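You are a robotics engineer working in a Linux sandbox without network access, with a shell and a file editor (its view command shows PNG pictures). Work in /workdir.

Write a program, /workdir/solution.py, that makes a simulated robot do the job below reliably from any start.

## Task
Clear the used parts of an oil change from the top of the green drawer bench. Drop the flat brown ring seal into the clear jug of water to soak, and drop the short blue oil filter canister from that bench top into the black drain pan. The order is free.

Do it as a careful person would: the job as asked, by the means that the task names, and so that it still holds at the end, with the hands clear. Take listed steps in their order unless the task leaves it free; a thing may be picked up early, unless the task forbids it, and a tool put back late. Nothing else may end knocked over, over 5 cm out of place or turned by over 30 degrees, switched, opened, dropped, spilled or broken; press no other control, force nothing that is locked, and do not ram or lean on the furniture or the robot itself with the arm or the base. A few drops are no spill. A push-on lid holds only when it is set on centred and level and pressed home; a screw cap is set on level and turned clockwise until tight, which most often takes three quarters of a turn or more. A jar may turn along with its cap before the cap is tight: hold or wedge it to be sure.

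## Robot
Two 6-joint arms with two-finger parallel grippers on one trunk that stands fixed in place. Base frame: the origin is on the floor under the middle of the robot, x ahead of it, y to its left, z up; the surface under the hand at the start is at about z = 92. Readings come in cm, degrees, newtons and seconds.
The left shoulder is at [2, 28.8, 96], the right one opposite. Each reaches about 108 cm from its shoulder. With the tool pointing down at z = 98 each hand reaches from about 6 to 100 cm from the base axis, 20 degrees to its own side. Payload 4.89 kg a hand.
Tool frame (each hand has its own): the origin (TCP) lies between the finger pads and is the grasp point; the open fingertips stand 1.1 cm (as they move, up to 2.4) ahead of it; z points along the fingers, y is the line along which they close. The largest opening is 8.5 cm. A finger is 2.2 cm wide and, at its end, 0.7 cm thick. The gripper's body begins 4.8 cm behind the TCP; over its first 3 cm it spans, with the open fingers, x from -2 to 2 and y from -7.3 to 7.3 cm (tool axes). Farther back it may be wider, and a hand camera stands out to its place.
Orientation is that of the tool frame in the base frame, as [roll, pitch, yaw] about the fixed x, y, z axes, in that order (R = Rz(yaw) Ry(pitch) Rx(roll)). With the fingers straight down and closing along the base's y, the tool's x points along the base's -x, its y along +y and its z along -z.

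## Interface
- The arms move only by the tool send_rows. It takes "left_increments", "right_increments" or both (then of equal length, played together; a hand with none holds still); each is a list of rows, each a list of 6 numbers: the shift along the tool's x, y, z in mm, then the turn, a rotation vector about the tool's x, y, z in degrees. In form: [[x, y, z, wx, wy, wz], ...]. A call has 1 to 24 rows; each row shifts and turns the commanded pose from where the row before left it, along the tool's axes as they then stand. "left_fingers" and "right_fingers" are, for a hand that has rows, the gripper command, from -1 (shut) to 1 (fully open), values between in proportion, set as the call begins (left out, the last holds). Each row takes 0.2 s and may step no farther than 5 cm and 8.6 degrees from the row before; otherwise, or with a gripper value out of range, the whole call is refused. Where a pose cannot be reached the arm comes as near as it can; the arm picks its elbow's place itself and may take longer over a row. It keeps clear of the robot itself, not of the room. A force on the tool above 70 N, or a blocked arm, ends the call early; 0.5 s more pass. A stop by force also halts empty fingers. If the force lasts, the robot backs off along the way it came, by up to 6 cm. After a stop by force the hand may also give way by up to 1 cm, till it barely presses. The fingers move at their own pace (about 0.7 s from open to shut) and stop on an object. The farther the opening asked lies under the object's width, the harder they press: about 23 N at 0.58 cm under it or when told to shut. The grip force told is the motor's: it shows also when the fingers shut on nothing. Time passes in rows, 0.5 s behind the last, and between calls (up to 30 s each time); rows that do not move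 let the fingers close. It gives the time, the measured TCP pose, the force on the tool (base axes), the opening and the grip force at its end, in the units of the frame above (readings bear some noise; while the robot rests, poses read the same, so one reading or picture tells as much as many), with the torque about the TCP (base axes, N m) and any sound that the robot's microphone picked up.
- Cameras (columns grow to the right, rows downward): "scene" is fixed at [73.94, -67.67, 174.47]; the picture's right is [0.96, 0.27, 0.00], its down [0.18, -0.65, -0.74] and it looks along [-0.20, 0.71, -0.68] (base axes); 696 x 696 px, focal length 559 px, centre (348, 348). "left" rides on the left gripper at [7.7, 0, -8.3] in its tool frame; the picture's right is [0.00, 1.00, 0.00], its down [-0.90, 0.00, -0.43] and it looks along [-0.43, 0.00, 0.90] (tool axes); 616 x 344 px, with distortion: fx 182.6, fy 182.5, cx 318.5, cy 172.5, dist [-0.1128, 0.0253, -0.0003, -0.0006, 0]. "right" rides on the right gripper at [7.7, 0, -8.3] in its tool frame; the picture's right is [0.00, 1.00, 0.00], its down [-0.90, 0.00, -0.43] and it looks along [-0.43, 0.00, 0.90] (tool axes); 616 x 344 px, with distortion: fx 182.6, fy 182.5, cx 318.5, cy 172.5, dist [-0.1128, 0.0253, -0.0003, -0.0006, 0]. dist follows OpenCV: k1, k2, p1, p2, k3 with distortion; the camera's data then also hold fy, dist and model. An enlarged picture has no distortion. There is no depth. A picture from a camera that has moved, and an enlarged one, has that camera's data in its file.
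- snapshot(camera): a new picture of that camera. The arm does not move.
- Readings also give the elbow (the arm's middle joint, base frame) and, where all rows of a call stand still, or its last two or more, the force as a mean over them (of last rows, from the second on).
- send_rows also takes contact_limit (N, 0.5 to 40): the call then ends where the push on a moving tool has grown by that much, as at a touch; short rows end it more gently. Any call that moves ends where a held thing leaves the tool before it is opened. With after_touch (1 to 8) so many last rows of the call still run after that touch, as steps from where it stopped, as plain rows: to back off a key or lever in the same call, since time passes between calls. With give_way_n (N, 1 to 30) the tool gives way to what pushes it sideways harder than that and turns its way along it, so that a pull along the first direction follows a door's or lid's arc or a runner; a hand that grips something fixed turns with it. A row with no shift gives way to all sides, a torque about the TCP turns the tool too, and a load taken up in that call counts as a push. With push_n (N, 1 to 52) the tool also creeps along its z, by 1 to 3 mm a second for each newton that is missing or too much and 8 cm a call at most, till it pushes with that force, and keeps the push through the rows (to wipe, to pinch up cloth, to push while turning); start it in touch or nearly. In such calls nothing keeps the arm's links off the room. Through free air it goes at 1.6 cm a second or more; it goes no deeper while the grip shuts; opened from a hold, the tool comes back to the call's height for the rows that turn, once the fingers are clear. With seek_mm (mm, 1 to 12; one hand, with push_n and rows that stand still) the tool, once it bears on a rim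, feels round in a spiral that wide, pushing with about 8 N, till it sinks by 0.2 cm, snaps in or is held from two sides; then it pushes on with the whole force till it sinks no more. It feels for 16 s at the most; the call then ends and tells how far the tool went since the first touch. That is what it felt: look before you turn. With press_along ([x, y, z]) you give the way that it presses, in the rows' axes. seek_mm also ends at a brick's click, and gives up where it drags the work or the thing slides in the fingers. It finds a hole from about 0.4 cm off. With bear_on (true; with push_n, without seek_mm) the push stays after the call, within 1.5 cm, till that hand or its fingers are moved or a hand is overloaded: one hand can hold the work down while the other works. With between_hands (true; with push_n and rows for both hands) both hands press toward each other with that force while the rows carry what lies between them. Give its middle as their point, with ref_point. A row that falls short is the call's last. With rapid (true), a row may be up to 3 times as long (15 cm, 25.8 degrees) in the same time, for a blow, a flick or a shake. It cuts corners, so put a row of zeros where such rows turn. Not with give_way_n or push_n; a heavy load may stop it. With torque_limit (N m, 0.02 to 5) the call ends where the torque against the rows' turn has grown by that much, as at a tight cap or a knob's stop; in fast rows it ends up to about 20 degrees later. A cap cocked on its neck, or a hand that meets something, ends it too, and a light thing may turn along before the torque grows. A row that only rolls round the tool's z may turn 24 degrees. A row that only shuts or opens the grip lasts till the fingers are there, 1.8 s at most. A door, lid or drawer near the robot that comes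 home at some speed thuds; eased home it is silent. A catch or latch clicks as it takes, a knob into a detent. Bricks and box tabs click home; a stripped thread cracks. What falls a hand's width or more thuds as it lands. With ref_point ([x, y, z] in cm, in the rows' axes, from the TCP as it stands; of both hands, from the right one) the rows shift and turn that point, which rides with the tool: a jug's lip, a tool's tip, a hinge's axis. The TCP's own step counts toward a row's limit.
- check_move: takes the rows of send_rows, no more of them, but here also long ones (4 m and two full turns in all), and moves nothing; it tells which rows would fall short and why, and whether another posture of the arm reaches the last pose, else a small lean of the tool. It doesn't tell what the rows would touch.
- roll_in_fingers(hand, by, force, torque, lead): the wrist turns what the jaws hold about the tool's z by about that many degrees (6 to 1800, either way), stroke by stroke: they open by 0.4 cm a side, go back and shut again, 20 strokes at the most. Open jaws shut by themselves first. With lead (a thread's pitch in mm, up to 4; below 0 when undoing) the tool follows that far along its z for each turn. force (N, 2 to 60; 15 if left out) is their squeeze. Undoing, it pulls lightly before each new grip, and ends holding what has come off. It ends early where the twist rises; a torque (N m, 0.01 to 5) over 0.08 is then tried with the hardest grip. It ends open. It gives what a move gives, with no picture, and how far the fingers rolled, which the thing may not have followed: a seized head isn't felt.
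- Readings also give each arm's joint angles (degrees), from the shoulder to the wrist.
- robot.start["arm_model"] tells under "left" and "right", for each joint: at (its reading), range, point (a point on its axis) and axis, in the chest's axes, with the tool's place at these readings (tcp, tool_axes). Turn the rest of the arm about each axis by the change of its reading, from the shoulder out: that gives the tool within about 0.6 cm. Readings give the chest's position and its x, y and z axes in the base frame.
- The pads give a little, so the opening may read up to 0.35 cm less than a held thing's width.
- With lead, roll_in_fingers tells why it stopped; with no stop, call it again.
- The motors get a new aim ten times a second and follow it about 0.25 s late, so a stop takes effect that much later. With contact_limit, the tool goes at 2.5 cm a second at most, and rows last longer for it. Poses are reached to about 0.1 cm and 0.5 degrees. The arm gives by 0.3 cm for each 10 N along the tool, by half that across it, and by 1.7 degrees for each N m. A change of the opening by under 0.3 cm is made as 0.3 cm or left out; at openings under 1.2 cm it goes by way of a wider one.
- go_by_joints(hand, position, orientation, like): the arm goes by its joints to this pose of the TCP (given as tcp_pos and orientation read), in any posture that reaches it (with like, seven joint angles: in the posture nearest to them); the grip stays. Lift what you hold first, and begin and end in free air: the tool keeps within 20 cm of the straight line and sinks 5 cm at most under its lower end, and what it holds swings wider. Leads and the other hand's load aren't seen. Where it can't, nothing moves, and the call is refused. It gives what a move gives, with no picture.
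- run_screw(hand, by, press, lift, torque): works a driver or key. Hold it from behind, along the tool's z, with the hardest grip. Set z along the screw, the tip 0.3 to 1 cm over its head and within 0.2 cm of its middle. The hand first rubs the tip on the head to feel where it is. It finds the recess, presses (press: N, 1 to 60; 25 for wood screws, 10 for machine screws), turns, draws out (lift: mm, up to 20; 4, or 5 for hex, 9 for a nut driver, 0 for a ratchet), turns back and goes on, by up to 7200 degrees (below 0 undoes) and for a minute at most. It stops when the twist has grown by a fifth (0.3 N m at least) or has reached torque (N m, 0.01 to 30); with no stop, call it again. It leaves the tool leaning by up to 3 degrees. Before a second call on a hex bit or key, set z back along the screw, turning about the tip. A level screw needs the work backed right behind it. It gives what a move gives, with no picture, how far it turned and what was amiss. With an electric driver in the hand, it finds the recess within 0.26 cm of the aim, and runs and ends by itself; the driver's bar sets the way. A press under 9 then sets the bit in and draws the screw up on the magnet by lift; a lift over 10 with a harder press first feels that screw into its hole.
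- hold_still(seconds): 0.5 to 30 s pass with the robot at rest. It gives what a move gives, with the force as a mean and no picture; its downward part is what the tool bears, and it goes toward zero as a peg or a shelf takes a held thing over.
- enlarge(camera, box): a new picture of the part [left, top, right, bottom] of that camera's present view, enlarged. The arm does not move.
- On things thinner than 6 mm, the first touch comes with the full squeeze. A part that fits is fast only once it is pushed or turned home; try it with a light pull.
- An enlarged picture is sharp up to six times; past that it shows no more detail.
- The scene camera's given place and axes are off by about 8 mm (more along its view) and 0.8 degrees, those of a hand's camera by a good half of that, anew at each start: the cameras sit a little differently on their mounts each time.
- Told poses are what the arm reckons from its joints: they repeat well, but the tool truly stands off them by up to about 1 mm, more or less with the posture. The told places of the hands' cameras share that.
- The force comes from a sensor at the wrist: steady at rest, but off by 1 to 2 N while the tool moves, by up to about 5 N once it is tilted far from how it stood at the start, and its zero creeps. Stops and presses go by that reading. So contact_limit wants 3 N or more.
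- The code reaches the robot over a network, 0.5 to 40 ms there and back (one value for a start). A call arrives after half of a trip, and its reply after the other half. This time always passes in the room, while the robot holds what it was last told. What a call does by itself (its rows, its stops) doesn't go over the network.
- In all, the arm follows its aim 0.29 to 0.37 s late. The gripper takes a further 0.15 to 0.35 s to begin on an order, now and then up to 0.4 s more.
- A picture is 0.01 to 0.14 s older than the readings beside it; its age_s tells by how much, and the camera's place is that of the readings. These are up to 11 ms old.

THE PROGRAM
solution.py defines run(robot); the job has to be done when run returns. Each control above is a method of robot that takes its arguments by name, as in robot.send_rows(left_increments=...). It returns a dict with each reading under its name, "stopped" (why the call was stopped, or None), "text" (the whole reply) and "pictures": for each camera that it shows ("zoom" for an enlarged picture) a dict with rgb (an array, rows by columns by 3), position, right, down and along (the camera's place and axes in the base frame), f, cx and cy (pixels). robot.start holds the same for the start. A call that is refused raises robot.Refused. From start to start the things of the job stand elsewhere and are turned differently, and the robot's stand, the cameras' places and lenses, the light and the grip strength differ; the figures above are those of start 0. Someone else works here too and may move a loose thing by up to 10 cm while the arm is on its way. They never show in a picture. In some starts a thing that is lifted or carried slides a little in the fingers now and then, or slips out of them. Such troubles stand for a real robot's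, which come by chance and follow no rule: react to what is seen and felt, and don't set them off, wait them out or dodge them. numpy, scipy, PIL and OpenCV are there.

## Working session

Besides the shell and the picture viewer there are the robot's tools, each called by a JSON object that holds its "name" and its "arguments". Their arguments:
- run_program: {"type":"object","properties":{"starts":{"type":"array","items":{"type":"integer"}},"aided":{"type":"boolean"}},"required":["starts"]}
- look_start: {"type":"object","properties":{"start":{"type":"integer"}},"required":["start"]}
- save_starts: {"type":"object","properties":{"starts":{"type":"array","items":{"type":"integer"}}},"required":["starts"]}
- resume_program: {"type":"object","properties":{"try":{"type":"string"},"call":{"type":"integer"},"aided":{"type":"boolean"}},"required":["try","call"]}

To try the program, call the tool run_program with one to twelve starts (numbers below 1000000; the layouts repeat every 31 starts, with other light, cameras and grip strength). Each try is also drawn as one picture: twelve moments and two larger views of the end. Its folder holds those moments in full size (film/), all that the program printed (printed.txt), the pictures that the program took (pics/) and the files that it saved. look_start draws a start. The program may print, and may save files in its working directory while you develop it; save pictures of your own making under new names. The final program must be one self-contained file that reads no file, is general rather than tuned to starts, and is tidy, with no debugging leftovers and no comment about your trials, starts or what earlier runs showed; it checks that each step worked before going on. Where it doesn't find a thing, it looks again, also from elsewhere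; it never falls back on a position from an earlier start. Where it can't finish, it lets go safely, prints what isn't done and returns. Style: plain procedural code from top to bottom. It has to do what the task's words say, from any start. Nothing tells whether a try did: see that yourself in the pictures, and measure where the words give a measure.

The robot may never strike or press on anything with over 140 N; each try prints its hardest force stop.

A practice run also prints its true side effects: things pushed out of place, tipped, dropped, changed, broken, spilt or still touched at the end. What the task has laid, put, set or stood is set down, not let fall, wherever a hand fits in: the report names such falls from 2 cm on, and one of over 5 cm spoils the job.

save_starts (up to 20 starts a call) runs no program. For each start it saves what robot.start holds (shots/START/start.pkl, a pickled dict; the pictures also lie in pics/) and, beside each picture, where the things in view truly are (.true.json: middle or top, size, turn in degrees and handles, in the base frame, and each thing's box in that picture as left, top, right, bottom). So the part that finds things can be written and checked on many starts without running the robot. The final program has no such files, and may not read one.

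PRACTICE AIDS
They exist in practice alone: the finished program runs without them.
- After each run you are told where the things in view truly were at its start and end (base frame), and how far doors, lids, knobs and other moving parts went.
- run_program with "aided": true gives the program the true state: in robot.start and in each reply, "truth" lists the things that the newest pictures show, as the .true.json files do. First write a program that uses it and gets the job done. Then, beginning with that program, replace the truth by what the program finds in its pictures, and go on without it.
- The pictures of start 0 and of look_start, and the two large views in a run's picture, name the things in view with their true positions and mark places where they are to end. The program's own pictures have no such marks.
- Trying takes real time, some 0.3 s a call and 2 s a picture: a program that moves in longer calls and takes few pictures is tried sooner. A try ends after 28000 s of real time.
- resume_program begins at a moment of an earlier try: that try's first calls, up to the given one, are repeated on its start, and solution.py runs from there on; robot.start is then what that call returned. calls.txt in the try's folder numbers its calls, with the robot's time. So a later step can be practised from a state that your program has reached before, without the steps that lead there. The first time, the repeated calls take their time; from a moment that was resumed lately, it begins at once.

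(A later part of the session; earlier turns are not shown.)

```bash
cd /workdir/dev; ls; wc -l p*.py; cat build.py; cat p1_head.py p2_state.py p3_plan.py
```

```text
a.png
b.png
build.py
common.py
geo.py
mot.py
o0
o1
p1_head.py
p2_state.py
p3_plan.py
p4_see.py
p5_move.py
p6_find.py
p7_job.py
probes.pkl
replay.py
see0.pkl
see1.pkl
sheet0.png
sheet1.png
sheet2.png
sheet3.png
t_cal.py
t_chk.py
t_col.py
t_el.py
t_feas.py
t_fs.py
t_grp.py
t_handle.py
t_jug.py
t_moved.py
t_moved2.py
t_ov.py
t_over.py
t_plan.py
t_plan2.py
t_plan3.py
t_probe.py
t_rep.py
t_see.py
t_show.py
t_v.py
t_v2.py
t_w3.py
t_wall.py
t_wall2.py
t_wet.py
tail_hard.py
tail_log.py
tail_probe.py
votes.pkl
worlds.pkl
   23 p1_head.py
   18 p2_state.py
  157 p3_plan.py
  261 p4_see.py
  108 p5_move.py
  102 p6_find.py
  234 p7_job.py
  903 total
import sys
src=''.join(open('/workdir/dev/'+f).read() for f in ('p1_head.py','p2_state.py','p3_plan.py','p4_see.py','p5_move.py','p6_find.py','p7_job.py'))
if __name__=='__main__':
    if len(sys.argv)>1: src+=''.join(open('/workdir/dev/'+f).read() for f in sys.argv[1:])
    open('/workdir/solution.py','w').write(src); print(len(src.splitlines()),'lines')
"""Drop the ring seal into the jug of water and the blue oil filter into the drain pan.

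Lengths are in cm and angles in degrees, all in the base frame. A hand's pose is
[x, y, z, yaw, tilt, roll]: with all angles zero the fingers point down and the hand's camera
is on the robot's side; tilt turns about the line along which the fingers close.
"""
from itertools import product

import cv2
import numpy as np
from scipy import ndimage
from scipy.spatial.transform import Rotation

BENCH_Z = 92.0
HANDS = ("left", "right")
SIDE = {"left": 1, "right": -1}
UP = np.array([0.0, 0.0, 1.0])

VESSEL = {"filter": "pan", "seal": "jug"}
# For each part: the openings between which the fingers hold it, and the opening to come at it with.
GRIP_WIDTHS = {"filter": (6.5, 8.1), "seal": (3.0, 4.8)}
APPROACH_OPENING = {"filter": 8.5, "seal": 6.6}

class Setback(Exception):
    """A step did not work; the job goes on from a new look at the bench."""


def pose_of(job, hand):
    """The hand's measured pose, with the yaw counted on from where it last stood."""
    reading = job["reading"]
    axes = Rotation.from_euler("xyz", reading[hand + "_orientation"], degrees=True).as_matrix()
    yaw, roll, tilt = Rotation.from_matrix(axes * [-1, 1, -1]).as_euler("ZXY", degrees=True)
    yaw += 360 * round((job["yaw"][hand] - yaw) / 360)
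    return np.array([*reading[hand + "_tcp_pos"], yaw, -tilt, roll])


def hand_balls(job, hand):
    """The gripper as it now stands, with what it holds."""
    return np.concatenate([gripper_balls(job["reading"][hand + "_grip_width"]), job["load"][hand]])


# ---------------------------------------------------------------- the arm and what it may touch

UPPER_ARM, FOREARM, WRIST_ASIDE, WRIST_LINK, TOOL_LENGTH = 42.5, 39.2, 13.4, 10.0, 24.2
OPEN = 8.5
# The radius and height of the room that each thing takes up.
BULK = {"filter": (3.8, 9.4), "pan": (12.5, 7.6), "jug": (6.5, 14.5), "bottle": (6.8, 22.0),
        "capped can": (3.3, 23.5), "white canister": (4.0, 11.5), "green can": (3.3, 25.5), "piston": (4.1, 6.4)}
JUG_HANDLE = 10.3


def tool_axes(poses):
    """Rotation matrices of the tool for one pose or many."""
    poses = np.asarray(poses, float)
    angles = np.stack([poses[..., 3], poses[..., 5], -poses[..., 4]], -1)
    return Rotation.from_euler("ZXY", angles, degrees=True).as_matrix() * [-1, 1, -1]


def tip_ahead(opening):
    """How far the fingertips stand ahead of the TCP at this opening."""
    return float(np.interp(opening, [0, 2.1, 4.25, 5.5, 6.85, OPEN], [2.4, 2.4, 2.25, 2.0, 1.7, 1.1]))


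def gripper_balls(opening):
    """The gripper as balls [x, y, z, radius] in the tool frame."""
    half, tip = opening / 2, tip_ahead(opening)
    balls = [[0, 0, z, 4.1] for z in (-11, -14, -17.5, -21)] + [[0, 0, -26.6, 4.7], [0, 0, -8.2, 2.2]]
    balls += [[8.4, 0, -9.4, 2.0], [5.5, 0, -10.5, 1.5]]
    balls += [[-4.4, 0, -9.2, 2.3], [-4.4, 0, -11.8, 2.3], [-4.0, 0, -16.3, 1.3]]
    for side in (-1, 1):
        for x in (-0.65, 0.65):
            balls += [[x, side * (half + y), tip - z, radius]
                      for y, z, radius in ((0.35, 0.45, 0.5), (0.6, 1.5, 0.7), (0.7, 2.8, 0.8), (2.1, 5.2, 1.1))]
            balls += [[x, side * (3.7 + 0.65 * half), tip - 7.4, 1.1], [x, side * (5.3 + 0.28 * half), tip - 9.6, 1.1]]
        balls += [[0, side * (half + 1.1), tip - 4.1, 1.4], [0, side * (0.6 * half + 0.9), tip - 6.5, 2.0]]
    return np.array(balls)


def arm_balls(base, hand, poses, tool_balls):
    """Balls that cover the arm at each pose, and how far the arm stays from its limits (cm)."""
    side, axes = SIDE[hand], tool_axes(poses)
    wrist = poses[:, :3] - TOOL_LENGTH * axes[:, :, 2]
    out = wrist - base
    span = np.hypot(out[:, 0], out[:, 1])
    heading = np.arctan2(out[:, 1], out[:, 0]) + side * np.arcsin(np.minimum(WRIST_ASIDE / span, 1))
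    ahead = np.stack([np.cos(heading), np.sin(heading), 0 * heading], -1)
    inward = side * np.cross(ahead, UP)
    link = np.cross(axes[:, :, 2], -side * inward)
    link /= np.linalg.norm(link, axis=1, keepdims=True)
    cuff = wrist - WRIST_LINK * link - WRIST_ASIDE * inward
    along, rise = ((cuff - base) * ahead).sum(1), cuff[:, 2] - base[2]
    stretch = np.hypot(along, rise)
    bend = np.arccos(np.clip((stretch**2 - UPPER_ARM**2 - FOREARM**2) / (2 * UPPER_ARM * FOREARM), -1, 1))
    lean = np.arctan2(along, rise) - np.arctan2(FOREARM * np.sin(bend), UPPER_ARM + FOREARM * np.cos(bend))
    elbow = base + UPPER_ARM * (np.sin(lean)[:, None] * ahead + np.cos(lean)[:, None] * UP)
    twist = np.degrees(np.arctan2((axes[:, :, 1] * link).sum(1), (axes[:, :, 0] * link).sum(1))) % 360 - 180
    twist += 360 * np.round((poses[:, 3] - np.degrees(heading) - twist) / 360)
    slack = np.minimum.reduce([UPPER_ARM + FOREARM - 0.5 - stretch, stretch - 22, span - WRIST_ASIDE - 8,
                               (171 - np.abs(twist)) / 2])
    links = [(base + (elbow - base) * t + 13.8 * inward, 7.5) for t in (0.6, 0.75, 0.9)]
    links += [(elbow + t * inward, 8.2) for t in (2.5, 8.5, 14.5)]
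    links += [(elbow + (cuff - elbow) * t + 0.7 * inward, 6.2) for t in np.linspace(0.12, 0.9, 8)]
    links += [(cuff + t * inward, radius) for t, radius in ((-1.5, 6.8), (2.5, 6.8), (6.5, 5.0), (10, 4.6))]
    links += [(wrist - t * link, 4.6) for t in (0, 4, 8, 12)]
    centres = poses[:, None, :3] + np.einsum("nij,mj->nmi", axes, tool_balls[:, :3])
    centres = np.concatenate([centres, np.stack([centre for centre, _ in links], 1)], 1)
    return centres.astype(np.float32), np.r_[tool_balls[:, 3], [radius for _, radius in links]], slack


def obstacles(job):
    """Upright tubes around all that stands on the bench: (name, place, inner radius, outer radius, height)."""
    for name, fit in [*job["things"].items(), *job["clutter"]]:
        if name != "seal":
            outer, top = (6.0, 7.6) if fit["lie"] is not None else BULK[name]
            yield name, fit["at"].astype(np.float32), 9.7 if name == "pan" else -99, outer, top


def corner_distance(beside, above):
    """The signed distance to a solid, from how far a point is beside it and above it."""
    return np.sqrt(np.maximum(beside, 0)**2 + np.maximum(above, 0)**2) + np.minimum(np.maximum(beside, above), 0)


def room_left(job, hand, poses, tool_balls, ignore=()):
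    """For each pose: the gap to the nearest thing or the wall, and the slack to the arm's limits."""
    centres, radii, slack = arm_balls(job["base"][hand], hand, np.atleast_2d(poses), tool_balls)
    x, y, height = centres[..., 0], centres[..., 1], centres[..., 2] - np.float32(BENCH_Z)
    normal, offset = job["wall"]
    hung = np.interp(height, [6, 8, 28, 31], [0, 1.2, 1.2, 4.0])
    gap = offset - x * normal[0] - y * normal[1] - hung
    gap = np.minimum(gap, height + 3.0)
    gap = (gap - radii).min(1)
    for name, place, inner, outer, top in obstacles(job):
        if name not in ignore:
            distance = np.sqrt((x - place[0])**2 + (y - place[1])**2)
            beside, above = np.maximum(distance - outer, inner - distance), height - top
            gap = np.minimum(gap, (corner_distance(beside, above) - radii).min(1))
            if name == "jug":
                # The clear handle may point any way, so its circle is shunned but not barred.
                handle = (corner_distance(distance - JUG_HANDLE, above) - radii).min(1)
                gap = np.minimum(gap, np.maximum(handle, 1.1 + 0.1 * handle))
    return gap, slack


def unease(gap, slack):
    """A cost that grows as a pose comes near to things or to the arm's limits."""
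    return (np.maximum(4.0 - gap, 0)**2 + 60 * np.maximum(1.0 - gap, 0)
            + np.maximum(2.0 - slack, 0)**2 + 200 * np.maximum(-slack, 0))


def travel(steps):
    """The length of steps between poses, with turns counted as the way of the hand's rim."""
    return np.sqrt((steps[..., :3]**2).sum(-1) + ((0.2 * steps[..., 3:])**2).sum(-1))


def dense(path, step):
    """Poses along a path, a step or less apart."""
    legs = [np.linspace(a, b, int(travel(b - a) / step) + 1, endpoint=False) for a, b in zip(path, path[1:])]
    return np.concatenate([*legs, path[-1:]])


def plan_path(job, hand, start, goal, tool_balls, carried=()):
    """A roomy way from start to goal over three waypoints: (poses, smallest gap, cost)."""
    random = np.random.default_rng(0)
    anchors = np.array([start, (start + goal) / 2, goal])
    spread = np.tile([7.0, 7.0, 5.0, 14.0, 0.0 if carried else 8.0, 0.0], (3, 1))
    tries = []
    for height in (0, 11, 15, 20, 25, 30, 35):
        for back in (0, 0.6, 1.2):
            via = anchors.copy()
            via[:, 2] = np.maximum(via[:, 2], BENCH_Z + height)
            inward = job["base"][hand][:2] - via[:, :2]
            far = np.linalg.norm(inward, axis=1, keepdims=True)
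            via[:, :2] += inward / far * (far > 70) * back * (via[:, 2:3] - anchors[:, 2:3])
            tries.append(via)
    for short in (12, 17, 22):
        foot = goal + (start - goal) * min(short / max(apart(start, goal), 1), 1)
        tries.append([start, np.r_[foot[:2], start[2], foot[3:]], np.r_[foot[:2], goal[2], foot[3:]]])
    tries = np.array(tries)
    share = (np.arange(12)[:, None] + 0.5) / 12
    for _ in range(6):
        tries[..., 2] = np.maximum(tries[..., 2], min(start[2] + 1.5, goal[2]))
        paths = np.concatenate([np.tile(start, (len(tries), 1, 1)), tries, np.tile(goal, (len(tries), 1, 1))], 1)
        steps = np.diff(paths, axis=1)
        poses = paths[:, :-1, None] + steps[:, :, None] * share
        cost = unease(*room_left(job, hand, poses.reshape(-1, 6), tool_balls, carried)).reshape(poses.shape[:3])
        lengths = travel(steps)
        # An empty hand keeps high; a part is kept low, so that it cannot fall far.
        level = 0.3 * (poses[..., 2] - start[2]).clip(0) if carried else 0.1 * (BENCH_Z + 20 - poses[..., 2]).clip(0)
        cost = ((1 + level + 2 * cost).mean(2) * lengths).sum(1) + 5 * cost.max((1, 2))
        order = np.argsort(cost)[:6]
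        path, least = paths[order[0]], cost[order[0]]
        moved = spread * random.normal(size=(60, 3, 6)) * (random.random((60, 3, 1)) < 0.5)
        tries = np.concatenate([tries[order], np.tile(tries[order], (10, 1, 1)) + moved])
        spread *= 0.75
    gap, slack = room_left(job, hand, dense(path, 1.0), tool_balls, carried)
    return path, (gap.min() if slack.min() > -0.3 else -np.inf), least
```

```bash
cd /workdir/dev; cat p4_see.py p5_move.py
```

```text
# ---------------------------------------------------------------- seeing

# Round things by their colour and their profile, as (height, radius) pairs.
SHAPES = {
    "seal": ("brown", [(0, 2.05), (0.7, 2.05)]),
    "filter": ("blue", [(0, 3.78), (0.5, 3.78), (0.6, 3.55), (8.3, 3.55), (9.4, 2.8)]),
    "pan": ("black", [(0, 10.0), (7.6, 12.1)]),
    "jug": ("water", [(0.4, 4.7), (5.7, 5.1)]),
    "bottle": ("red", [(19.6, 1.7), (22, 1.7)]),
    "capped can": ("black", [(19, 3.0), (23.5, 3.0)]),
    "white canister": ("white", [(0, 3.7), (10, 3.7), (11, 3)]),
    "green can": ("green and white", [(0, 3.1), (25.5, 3.1)]),
    "piston": ("grey", [(0, 4.0), (6.4, 4.0)]),
}


def project(view, points):
    """Pixel places of points in a picture; far outside it for points behind the camera."""
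    local = (np.asarray(points, np.float32) - view["position"].astype(np.float32)) @ np.array(
        [view["right"], view["down"], view["along"]], np.float32).T
    depth = np.maximum(local[..., 2], 0.01)
    x, y = np.clip(local[..., 0] / depth, -9, 9), np.clip(local[..., 1] / depth, -9, 9)
    if "dist" in view:
        k1, k2, p1, p2, k3 = (float(value) for value in view["dist"])
        r2 = x * x + y * y
        gain = 1 + r2 * (k1 + r2 * (k2 + r2 * k3))
        x, y = (x * gain + 2 * p1 * x * y + p2 * (r2 + 2 * x * x),
                y * gain + p1 * (r2 + 2 * y * y) + 2 * p2 * x * y)
    return np.stack([view["cx"] + view["f"] * x, view["cy"] + view.get("fy", view["f"]) * y], -1)


def sample(view, image, points):
    """What an image of this view holds at a table of points; 0 outside it."""
    pixels = np.clip(project(view, points) - 0.5, -9, 9999).astype(np.float32)
    return cv2.remap(image, pixels, None, cv2.INTER_LINEAR)


def bench_grid(xs, ys):
    """Points of the bench's plane, a row for each x and a column for each y."""
    x, y = np.meshgrid(xs, ys, indexing="ij")
    return np.dstack([x, y, np.full(x.shape, BENCH_Z)])


def ramp(values, zero, one):
    return np.clip((values - zero) / (one - zero), 0, 1)


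def add_colours(view):
    """Rate each pixel for each colour, measured against the bench so that the light drops out."""
    rgb = cv2.GaussianBlur(view["rgb"].astype(np.float32), (0, 0), 0.7)
    logs = np.log(rgb + 8)
    tones = np.dstack([logs.mean(2), logs[..., 0] - logs[..., 1], logs[..., 2] - logs[..., 1]])
    unclipped = ramp(rgb.max(2), 252, 246)
    table = sample(view, np.dstack([tones, unclipped]), bench_grid(np.arange(35, 100, 0.5), np.arange(-60, 65, 0.5)))
    table = table.reshape(-1, 4)
    table = table[(table[:, 0] > 4) & (np.abs(table[:, 1] + 0.05) < 0.15) & (np.abs(table[:, 2] + 0.1) < 0.2)]
    if len(table) < 50:
        table = np.array([[5.3, -0.05, -0.11, 1.0]])
    level = np.percentile(table[:, 0], 65)
    usable = table[(table[:, 0] > level - 0.35) & (table[:, 3] > 0.9)]
    cast = np.median(usable[:, 1:3] if len(usable) else table[:, 1:3], 0)
    light, red, blue = np.moveaxis(tones - np.r_[level, cast].astype(np.float32), 2, 0)
    dull = ramp(np.maximum(np.abs(red), np.abs(blue)), 0.25, 0.15)
    view["colours"] = colours = {
        "bench": ramp(np.abs(red), 0.12, 0.08) * ramp(blue, -0.12, -0.07) * ramp(blue, 0.2, 0.15) * ramp(light, -0.7, -0.45),
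        "bare": ramp(np.abs(red), 0.03, 0.02) * ramp(blue, -0.08, -0.05) * ramp(blue, 0.016, 0.008)
        * ramp(light, -0.7, -0.45) * unclipped,
        "brick": ramp(red, 0.08, 0.2),
        "brown": ramp(red - blue, 0.08, 0.36) * ramp(red, 0.05, 0.15) * ramp(blue, -0.4, -0.25) * ramp(light, -1.9, -1.5),
        "wet brown": ramp(red, 0.0, 0.1) * ramp(blue, -0.4, -0.25),
        "blue": ramp(blue, 0.12, 0.4) * ramp(red, 0, -0.15),
        "red": ramp(red, 0.6, 1.1),
        "green": ramp(red, -0.25, -0.5) * ramp(blue, -0.15, -0.35),
        "black": ramp(light, -0.5, -0.9) * dull * ramp(blue, -0.09, -0.03),
        "white": ramp(red, 0.005, 0.025) * ramp(blue, 0, 0.03) * ramp(light, -0.4, -0.1) * dull,
        "grey": ramp(blue, 0, 0.03) * ramp(red, -0.035, -0.02) * ramp(light, 0.1, 0) * ramp(light, -1.2, -0.9)
        * dull * unclipped,
        "water": ramp(blue - red, 0.03, 0.07) * ramp(red, -0.008, -0.025) * ramp(light, -0.7, -0.45) * dull,
    }
    colours["green and white"] = np.maximum(colours["green"], colours["white"])


def hide_balls(view, centres, radii):
    """Mark the pixels that the robot covers."""
    turn = np.linspace(0, 2 * np.pi, 12, endpoint=False)[:, None]
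    for centre, radius in zip(centres, radii):
        ray = centre - view["position"]
        if ray @ view["along"] > radius + 0.5:
            across = np.cross(ray, view["down"])
            across /= np.linalg.norm(across)
            rim = centre + radius * (np.cos(turn) * across + np.sin(turn) * np.cross(across, ray / np.linalg.norm(ray)))
            cv2.fillConvexPoly(view["clear"], np.clip(project(view, rim), -3000, 3000).astype(np.int32), 0)


def shoot(job, camera, aim=None):
    """A picture with the robot's present posture; with aim, a second one enlarged about that place."""
    pictures = [job["robot"].snapshot(camera=camera)["pictures"][camera]]
    if aim is not None:
        height, width = pictures[0]["rgb"].shape[:2]
        half = np.array([width / height, 1]) * min(0.3 * height, 15 * pictures[0]["f"] / np.linalg.norm(aim - pictures[0]["position"]))
        middle = np.clip(project(pictures[0], aim), half, [width, height] - half)
        box = [int(edge) for edge in (*(middle - half), *(middle + half))]
        pictures.append(job["robot"].enlarge(camera=camera, box=box)["pictures"]["zoom"])
    poses = {hand: pose_of(job, hand) for hand in HANDS}
    arms = {hand: arm_balls(job["base"][hand], hand, poses[hand][None], hand_balls(job, hand)) for hand in HANDS}
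    return [dict(picture, camera=camera, pose=poses.get(camera), arms=arms) for picture in pictures]


def make_view(job, shot):
    """A shot with its camera's place corrected, its colours rated and the robot masked out."""
    camera = shot["camera"]
    view = dict(shot, weight=0.4 if camera == "scene" else 1.0, clear=np.ones(shot["rgb"].shape[:2], np.float32))
    if camera in HANDS:
        view["position"] = shot["position"] - tool_axes(shot["pose"]) @ job["camera error"][camera]
    add_colours(view)
    for hand, (centres, radii, _) in shot["arms"].items():
        hide_balls(view, centres[0], radii + (0.2 if camera == hand else 1.0))
    return view


def pad_offset(shot):
    """How far the open finger pads appear from where they are in a hand's shot, in the tool frame."""
    tip, edges, outward = tip_ahead(OPEN), [], []
    for y in (-OPEN / 2, OPEN / 2):
        edges += [[x, y, tip] for x in np.linspace(-0.8, 0.8, 8)]
        edges += [[-1.1, y, tip - z] for z in np.linspace(0.4, 2.4, 8)]
        outward += [[0, -np.sign(y), 0]] * 8 + [[-0.8, -0.6 * np.sign(y), 0]] * 8
    grey = np.sqrt(cv2.GaussianBlur(shot["rgb"].astype(np.float32).mean(2), (0, 0), 0.7) + 20)
    axes, offset = tool_axes(shot["pose"]), np.zeros(3)
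    for step in (0.14, 0.03):
        shifts = offset + step * (np.indices((17, 17, 17)).reshape(3, -1).T - 8)
        outer, inner = (sample(shot, grey, (shifts[:, None] + edges + band * np.array(outward)) @ axes.T + shot["pose"][:3])
                        for band in (0.04 + step, -0.04 - step))
        offset = shifts[(outer - inner).mean(1).argmax()]
    return offset


def calibrate(job, hand, shots):
    """Correct a hand's camera by the pad offset on which most of its shots agree."""
    job["pad offsets"][hand] += [pad_offset(shot) for shot in shots]
    offsets = np.array(job["pad offsets"][hand])
    discord = np.minimum(np.linalg.norm(offsets[:, None] - offsets, axis=2), 0.4).sum(1)
    job["camera error"][hand] = offsets[np.argmin(discord + 0.02 * np.linalg.norm(offsets, axis=1))]


def solid(name, lie=None):
    """Points on a thing's surface about its middle on the bench; lie is its heading if on its side."""
    profile = np.array(SHAPES[name][1], float)
    turn = np.linspace(0, 2 * np.pi, 32, endpoint=False)
    points = np.concatenate([np.stack([r * np.cos(turn), r * np.sin(turn), 0 * turn + z], 1) for z, r in profile])
    if lie is not None:
        points[:, 2] -= profile[-1, 0] / 2
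        points = Rotation.from_euler("yz", [90, lie], degrees=True).apply(points) + [0, 0, profile[:, 1].max() - 0.1]
    return points


def outline(view, points, count):
    """Evenly spread points of a convex solid's outline in this view, and the outward direction at each."""
    rays = points - view["position"]
    middle = rays.mean(0) / np.linalg.norm(rays.mean(0))
    across = np.cross(middle, view["down"])
    flat = rays @ np.array([across, np.cross(middle, across)]).T / np.maximum(rays @ middle, 0.1)[:, None]
    hull = cv2.convexHull(flat.astype(np.float32), returnPoints=False).ravel()
    hull = np.r_[hull, hull[0]]
    way = np.r_[0, np.cumsum(np.linalg.norm(np.diff(flat[hull], axis=0), axis=1))]
    stops = (np.arange(count) + 0.5) * way[-1] / count
    rim = np.stack([np.interp(stops, way, points[hull, axis]) for axis in range(3)], 1)
    outward = np.cross(np.roll(rim, -1, 0) - np.roll(rim, 1, 0), rim - view["position"])
    outward *= np.sign((outward * (rim - points.mean(0))).sum(1, keepdims=True))
    return rim, outward / np.maximum(np.linalg.norm(outward, axis=1, keepdims=True), 1e-9)


def match(views, name, points, places, band):
    """Score some nearby places of a thing; also give the largest share of its outline in one view.

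    A whole outline counts for much more than parts of one, and bare bench inside it counts against.
    """
    middle = places.mean(0)
    score, doubt, best = np.zeros((3, len(places)))
    for view in views:
        if (middle + points.mean(0) - view["position"]) @ view["along"] < 4:
            continue
        rim, outward = outline(view, points + middle, 40)
        image = np.dstack([view["colours"][SHAPES[name][0]], view["clear"], view["colours"]["bare"]])
        inner, outer = (sample(view, image, (places - middle)[:, None] + rim + side * band * outward) for side in (-1, 1))
        share = np.maximum((inner[..., 1] * outer[..., 1] * (inner[..., 0] - outer[..., 0])).mean(1), 0)
        score += view["weight"] * share**3
        doubt += view["weight"]**2 * np.maximum((inner[..., 1] * inner[..., 2]).mean(1) - 0.25, 0)
        best = np.maximum(best, share)
    return score * np.exp(-3 * doubt), best


def settle_on(views, name, place, lie=None):
    """Refine a rough place. The fit's share is that of the view which shows the thing best."""
    points, size = solid(name, lie), SHAPES[name][1][0][1]
    offsets = np.c_[np.indices((13, 13)).reshape(2, -1).T - 6, np.zeros(169)]
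    fit = {"at": place, "lie": lie}
    for step, band in ((0.4, min(0.9, size / 4)), (0.1, size / 10)):
        places = fit["at"] + step * offsets
        score, share = match(views, name, points, places, band)
        weights = np.maximum(score - 0.85 * score.max(), 0) + 1e-12
        fit["at"] = weights @ places / weights.sum()
        fit.setdefault("score", score.max())
        fit.setdefault("share", share[score.argmax()])
    return fit


def score_of(fit):
    return fit["score"]


def apart(first, second):
    """The level distance between two places."""
    return float(np.hypot(*(first[:2] - second[:2])))


def candidates(job, views, name, count, near=None, reach=13, lie=None):
    """The best fits of a thing on the bench, or within reach of a place, best first."""
    step, size = (0.6, 0.5) if SHAPES[name][1][0][1] < 2.5 else (1.2, 1.2)
    low, high = (job["bench"].min(0), job["bench"].max(0)) if near is None else (near[:2] - reach, near[:2] + reach)
    grid = bench_grid(np.arange(low[0], high[0], step), np.arange(low[1], high[1], step))
    scores, tile, points = np.zeros(grid.shape[:2]), int(16 / step), solid(name, lie)
    for i in range(0, grid.shape[0], tile):
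        for j in range(0, grid.shape[1], tile):
            part = grid[i:i + tile, j:j + tile]
            score = match(views, name, points, part.reshape(-1, 3), size)[0]
            scores[i:i + tile, j:j + tile] = score.reshape(part.shape[:2])
    peaks = (scores == ndimage.maximum_filter(scores, int(8 / step) | 1)) & (scores > 0.005)
    places = grid[peaks][np.argsort(-scores[peaks])]
    places = [place for place in places if inside_bench(job, place) > 0][:count]
    return sorted((settle_on(views, name, place, lie) for place in places), key=score_of, reverse=True)


def inside_bench(job, place):
    """How far a place lies inside the bench's edge."""
    return cv2.pointPolygonTest(job["bench"], (float(place[0]), float(place[1])), True)


def find_bench(job, views):
    """The bench top's four corners, and the line along its far edge where the brick wall begins."""
    grid = bench_grid(np.arange(15, 130, 0.5), np.arange(-110, 110, 0.5))
    votes, brick, sight = np.zeros((3, *grid.shape[:2]))
    for view in views:
        seen = view["weight"] * sample(view, view["clear"], grid)
        votes += seen * sample(view, view["colours"]["bench"], grid)
        brick += seen * sample(view, view["colours"]["brick"], grid)
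        sight += seen
    pale = cv2.morphologyEx((votes > np.maximum(0.55 * sight, 0.7)).astype(np.uint8), cv2.MORPH_OPEN, np.ones((7, 7)))
    labels, count = ndimage.label(pale)
    if count == 0:
        raise Setback("the bench top is not in sight")
    top = labels == 1 + np.bincount(labels.ravel())[1:].argmax()
    job["bench"] = cv2.boxPoints(cv2.minAreaRect(grid[top][:, :2].astype(np.float32)))
    x, y = np.where(top, grid[..., 0], np.inf).min(0)[top.any(0)], grid[0, top.any(0), 1]
    half = len(y) // 2
    normal = np.array([1, -np.median((x[-half:] - x[:half]) / (y[-half:] - y[:half]))])
    normal /= np.linalg.norm(normal)
    depth = np.round(2 * grid[:, top.any(0), :2] @ normal).clip(0).astype(int)
    profile = np.bincount(depth.ravel(), (brick / np.maximum(sight, 0.5))[:, top.any(0)].ravel())
    first = int(2 * ((job["bench"] @ normal).max() - 7))
    job["wall"] = normal, (first + np.argmax(profile[first + 3:first + 23] - profile[first:first + 20]) + 0.5) / 2


# ---------------------------------------------------------------- moving

STILL = [0.0] * 6


def send(job, hand, rows, opening=None, **options):
    """Send one call of rows to a hand; gives the reason if the call was stopped."""
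    options[hand + "_increments"] = rows
    if opening is not None:
        options[hand + "_fingers"] = 2 * opening / OPEN - 1
    try:
        job["reading"] = job["robot"].send_rows(**options)
    except job["robot"].Refused as refusal:
        return f"refused: {refusal}"
    return job["reading"]["stopped"]


def set_fingers(job, hand, opening):
    """Open or shut the fingers, wait for them and give the width they reached."""
    send(job, hand, [STILL] * 7, opening)
    return job["reading"][hand + "_grip_width"]


def rows_through(poses):
    """The rows that lead from each pose to the next."""
    axes = tool_axes(poses)
    shifts = 10 * np.einsum("nji,nj->ni", axes[:-1], np.diff(poses[:, :3], axis=0))
    turns = Rotation.from_matrix(axes[:-1].transpose(0, 2, 1) @ axes[1:]).as_rotvec(degrees=True)
    return np.c_[shifts, turns].tolist()


def move(job, hand, waypoints, pace=None, **options):
    """Follow waypoints at pace (cm a row), or by default the slower the less room there is.

    Gives the reason if the move was stopped.
    """
    poses = dense(np.array([pose_of(job, hand), *waypoints]), 0.5)
    if pace is None:
        gap, slack = room_left(job, hand, poses[1:], hand_balls(job, hand), [job["held"][hand]])
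        pace = np.interp(np.minimum(gap, slack + 1), [1.5, 7], [0.8, 2.5 if job["held"][hand] else 3.5])
    steps = np.diff(poses, axis=0)
    spans = np.maximum(np.linalg.norm(steps[:, :3], axis=1), np.abs(steps[:, 3:]).sum(1) / 2.2) / pace
    clock = np.r_[0, np.cumsum(spans + 1e-9)]
    ends = np.linspace(0, clock[-1], int(clock[-1] / 19) + 2)
    for begin, end in zip(ends, ends[1:]):
        eased = np.cumsum([0, 1 / 3, 2 / 3, *[1] * int(end - begin - 1), 2 / 3, 1 / 3])
        times = begin + (end - begin) * eased / eased[-1]
        leg = np.stack([np.interp(times, clock, column) for column in poses.T], 1)
        leg[0] = pose_of(job, hand)
        job["yaw"][hand] = leg[:, 3].mean()
        stopped = send(job, hand, rows_through(leg) + [STILL] * (2 if end == ends[-1] else 0), **options)
        if stopped:
            return stopped
    return None


def go(job, hand, waypoints, pace=None):
    """A move through free air that has to arrive, with whatever the hand holds still in it."""
    stopped = move(job, hand, waypoints, pace)
    check_hold(job, hand, stopped)
    if stopped:
        raise Setback(stopped)
    if travel(pose_of(job, hand) - waypoints[-1]) > 1.5:
        raise Setback(f"the {hand} hand fell short of its aim")


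def check_hold(job, hand, stopped):
    """Fingers that have shut all the way have lost their part; after a stop they first get time to shut."""
    name = job["held"][hand]
    if name and (set_fingers(job, hand, 0) if stopped else job["reading"][hand + "_grip_width"]) < 0.25:
        forget_load(job, hand)
        rise(job, hand)
        raise Setback(f"the {name} slipped out of the fingers")


def forget_load(job, hand):
    """Note that what the hand held is now somewhere under it."""
    name = job["held"][hand]
    job["things"][name]["at"] = np.r_[pose_of(job, hand)[:2], BENCH_Z]
    job["held"][hand], job["load"][hand] = None, np.zeros((0, 4))


def raised(pose, height):
    return pose + np.r_[0, 0, height, 0, 0, 0]


def rise(job, hand):
    """Lift a hand straight off what may be under it, as far as there is room."""
    poses = np.array([raised(pose_of(job, hand), height) for height in range(5)])
    gap, slack = room_left(job, hand, poses, hand_balls(job, hand), list(VESSEL))
    free = np.cumprod((gap >= min(gap[0], 1.0)) & (slack >= min(slack[0], 0.0))).sum()
    move(job, hand, [poses[free - 1]], 0.8)


def park(job, hand):
    """Bring an empty hand up and aside, and open it."""
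    home = np.array([30.0, 60 * SIDE[hand], BENCH_Z + 40, 0, 0, 0])
    for _ in range(3):
        if travel(pose_of(job, hand) - home) < 1:
            break
        if pose_of(job, hand)[2] > BENCH_Z + 34 and pose_of(job, hand)[0] < 75:
            move(job, hand, [home], 3.5)
        else:
            move(job, hand, plan_path(job, hand, pose_of(job, hand), home, hand_balls(job, hand))[0][1:])
    if job["reading"][hand + "_grip_width"] < OPEN - 0.2:
        set_fingers(job, hand, OPEN)
```

```bash
cd /workdir/dev; cat p6_find.py
```

```text
# ---------------------------------------------------------------- finding the things

# The least score at which a fit counts as the thing, in the order in which things are sought.
LEAST_SCORE = {"bottle": 0.3, "capped can": 0.25, "filter": 0.45, "pan": 0.3, "seal": 0.5,
               "white canister": 0.4, "piston": 0.2, "green can": 0.08}
# From where the left hand looks the bench over; the right hand mirrors it.
LOOKOUTS = np.array([[46, 38, BENCH_Z + 40, 0, 0, 0], [66, 16, BENCH_Z + 40, 0, 22, 0], [66, 44, BENCH_Z + 40, 0, 22, 0]])


def best_lie(views, place, lies):
    """The best fit of the filter on its side, among these headings."""
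    return max((settle_on(views, "filter", place, lie) for lie in lies), key=score_of)


def any_lie(views, fit):
    """The filter as it stands or as it lies on its side, whichever fits better."""
    lying = best_lie(views, fit["at"], range(0, 180, 20))
    return max(fit, best_lie(views, lying["at"], lying["lie"] + np.arange(-12, 13, 4)), key=score_of)


def survey(job, number):
    """Look the bench over with all three cameras, each time from other places, and find all on it."""
    shots = []
    for hand in HANDS:
        for lookout in LOOKOUTS + [-4 * (number % 2), (0, 6, -5)[number % 3], 0, 0, 0, 0]:
            go(job, hand, [lookout * [1, SIDE[hand], 1, 1, 1, 1]], 3.5)
            shots += shoot(job, hand)
        calibrate(job, hand, shots[-len(LOOKOUTS):])
        park(job, hand)
    views = [make_view(job, shot) for shot in shots + shoot(job, "scene")]
    job["things"], job["clutter"] = {}, []
    find_bench(job, views)
    find_jug(job, views)
    sort_out(job, views)


def sort_out(job, views):
    """Find each opaque thing on the bench, no two at one place."""
    taken = [fit["at"] for fit in job["things"].values()]
    for name, least in LEAST_SCORE.items():
        count, solid_body = 4 if name == "piston" else 1, name not in ("pan", "seal")
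        fits = candidates(job, views, name, count + 4)
        if name == "filter":
            fits = sorted((any_lie(views, fit) for fit in fits[:3]), key=score_of, reverse=True)
        for fit in fits:
            if count and fit["score"] > least and not (solid_body and near_any(fit["at"], taken)):
                count -= 1
                taken += [fit["at"]] * solid_body
                if name in ("filter", "seal", "pan"):
                    job["things"][name] = fit
                else:
                    job["clutter"].append((name, fit))


def near_any(place, others):
    return any(apart(place, other) < 6 for other in others)


def find_jug(job, views):
    """The clear jug shows well only from above: look down into each likely place, and for the seal in it."""
    for guess in [fit["at"] for fit in candidates(job, views, "jug", 6)][:3]:
        hand = "left" if guess[1] > -10 else "right"
        move(job, hand, [np.array([min(guess[0] + 2, 72), guess[1], BENCH_Z + 36, 0, 0, 0])], 3.5)
        close = [make_view(job, shot) for shot in shoot(job, hand, guess + 3 * UP)]
        park(job, hand)
        fits = candidates(job, close, "jug", 2, guess)
        if fits and fits[0]["share"] > 0.6:
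            job["things"]["jug"] = fits[0]
            disc = bench_grid(np.arange(-5, 5, 0.1), np.arange(-5, 5, 0.1))
            brown = sample(close[-1], close[-1]["colours"]["wet brown"], disc + [*fits[0]["at"][:2], 3])
            if 0.01 * brown[np.hypot(disc[..., 0], disc[..., 1]) < 5].sum() > 0.9:
                job["things"]["seal"] = dict(fits[0])
            return


def look_again(job, hand, name):
    """A new fit of a thing from close by, or None if it does not show."""
    old, clutter = job["things"][name], [other["at"] for _, other in job["clutter"]]
    views = [make_view(job, shot) for shot in shoot(job, hand, old["at"] + 3 * UP) + shoot(job, "scene")]
    for fit in candidates(job, views, name, 3, old["at"], lie=old["lie"]):
        if fit["share"] > 0.4 and (name == "seal" or not near_any(fit["at"], clutter)):
            return fit
    return None


def still_there(job, hand, name, within):
    """Look at a thing again, note where it is now, and tell whether that is near its former place."""
    fit, old = look_again(job, hand, name), job["things"][name]
    if fit is None and name == "pan":
        return True  # The laden hand may hide the pan; its rim would be felt on the way down.
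    if fit is None:
        raise Setback(f"the {name} is no longer where it was")
    job["things"][name] = fit
    return apart(fit["at"], old["at"]) < within


def delivered(job, name):
    """Whether the last survey showed the part inside its vessel."""
    vessel, things = VESSEL[name], job["things"]
    return name in things and vessel in things and apart(things[name]["at"], things[vessel]["at"]) < BULK[vessel][0] - 2
```

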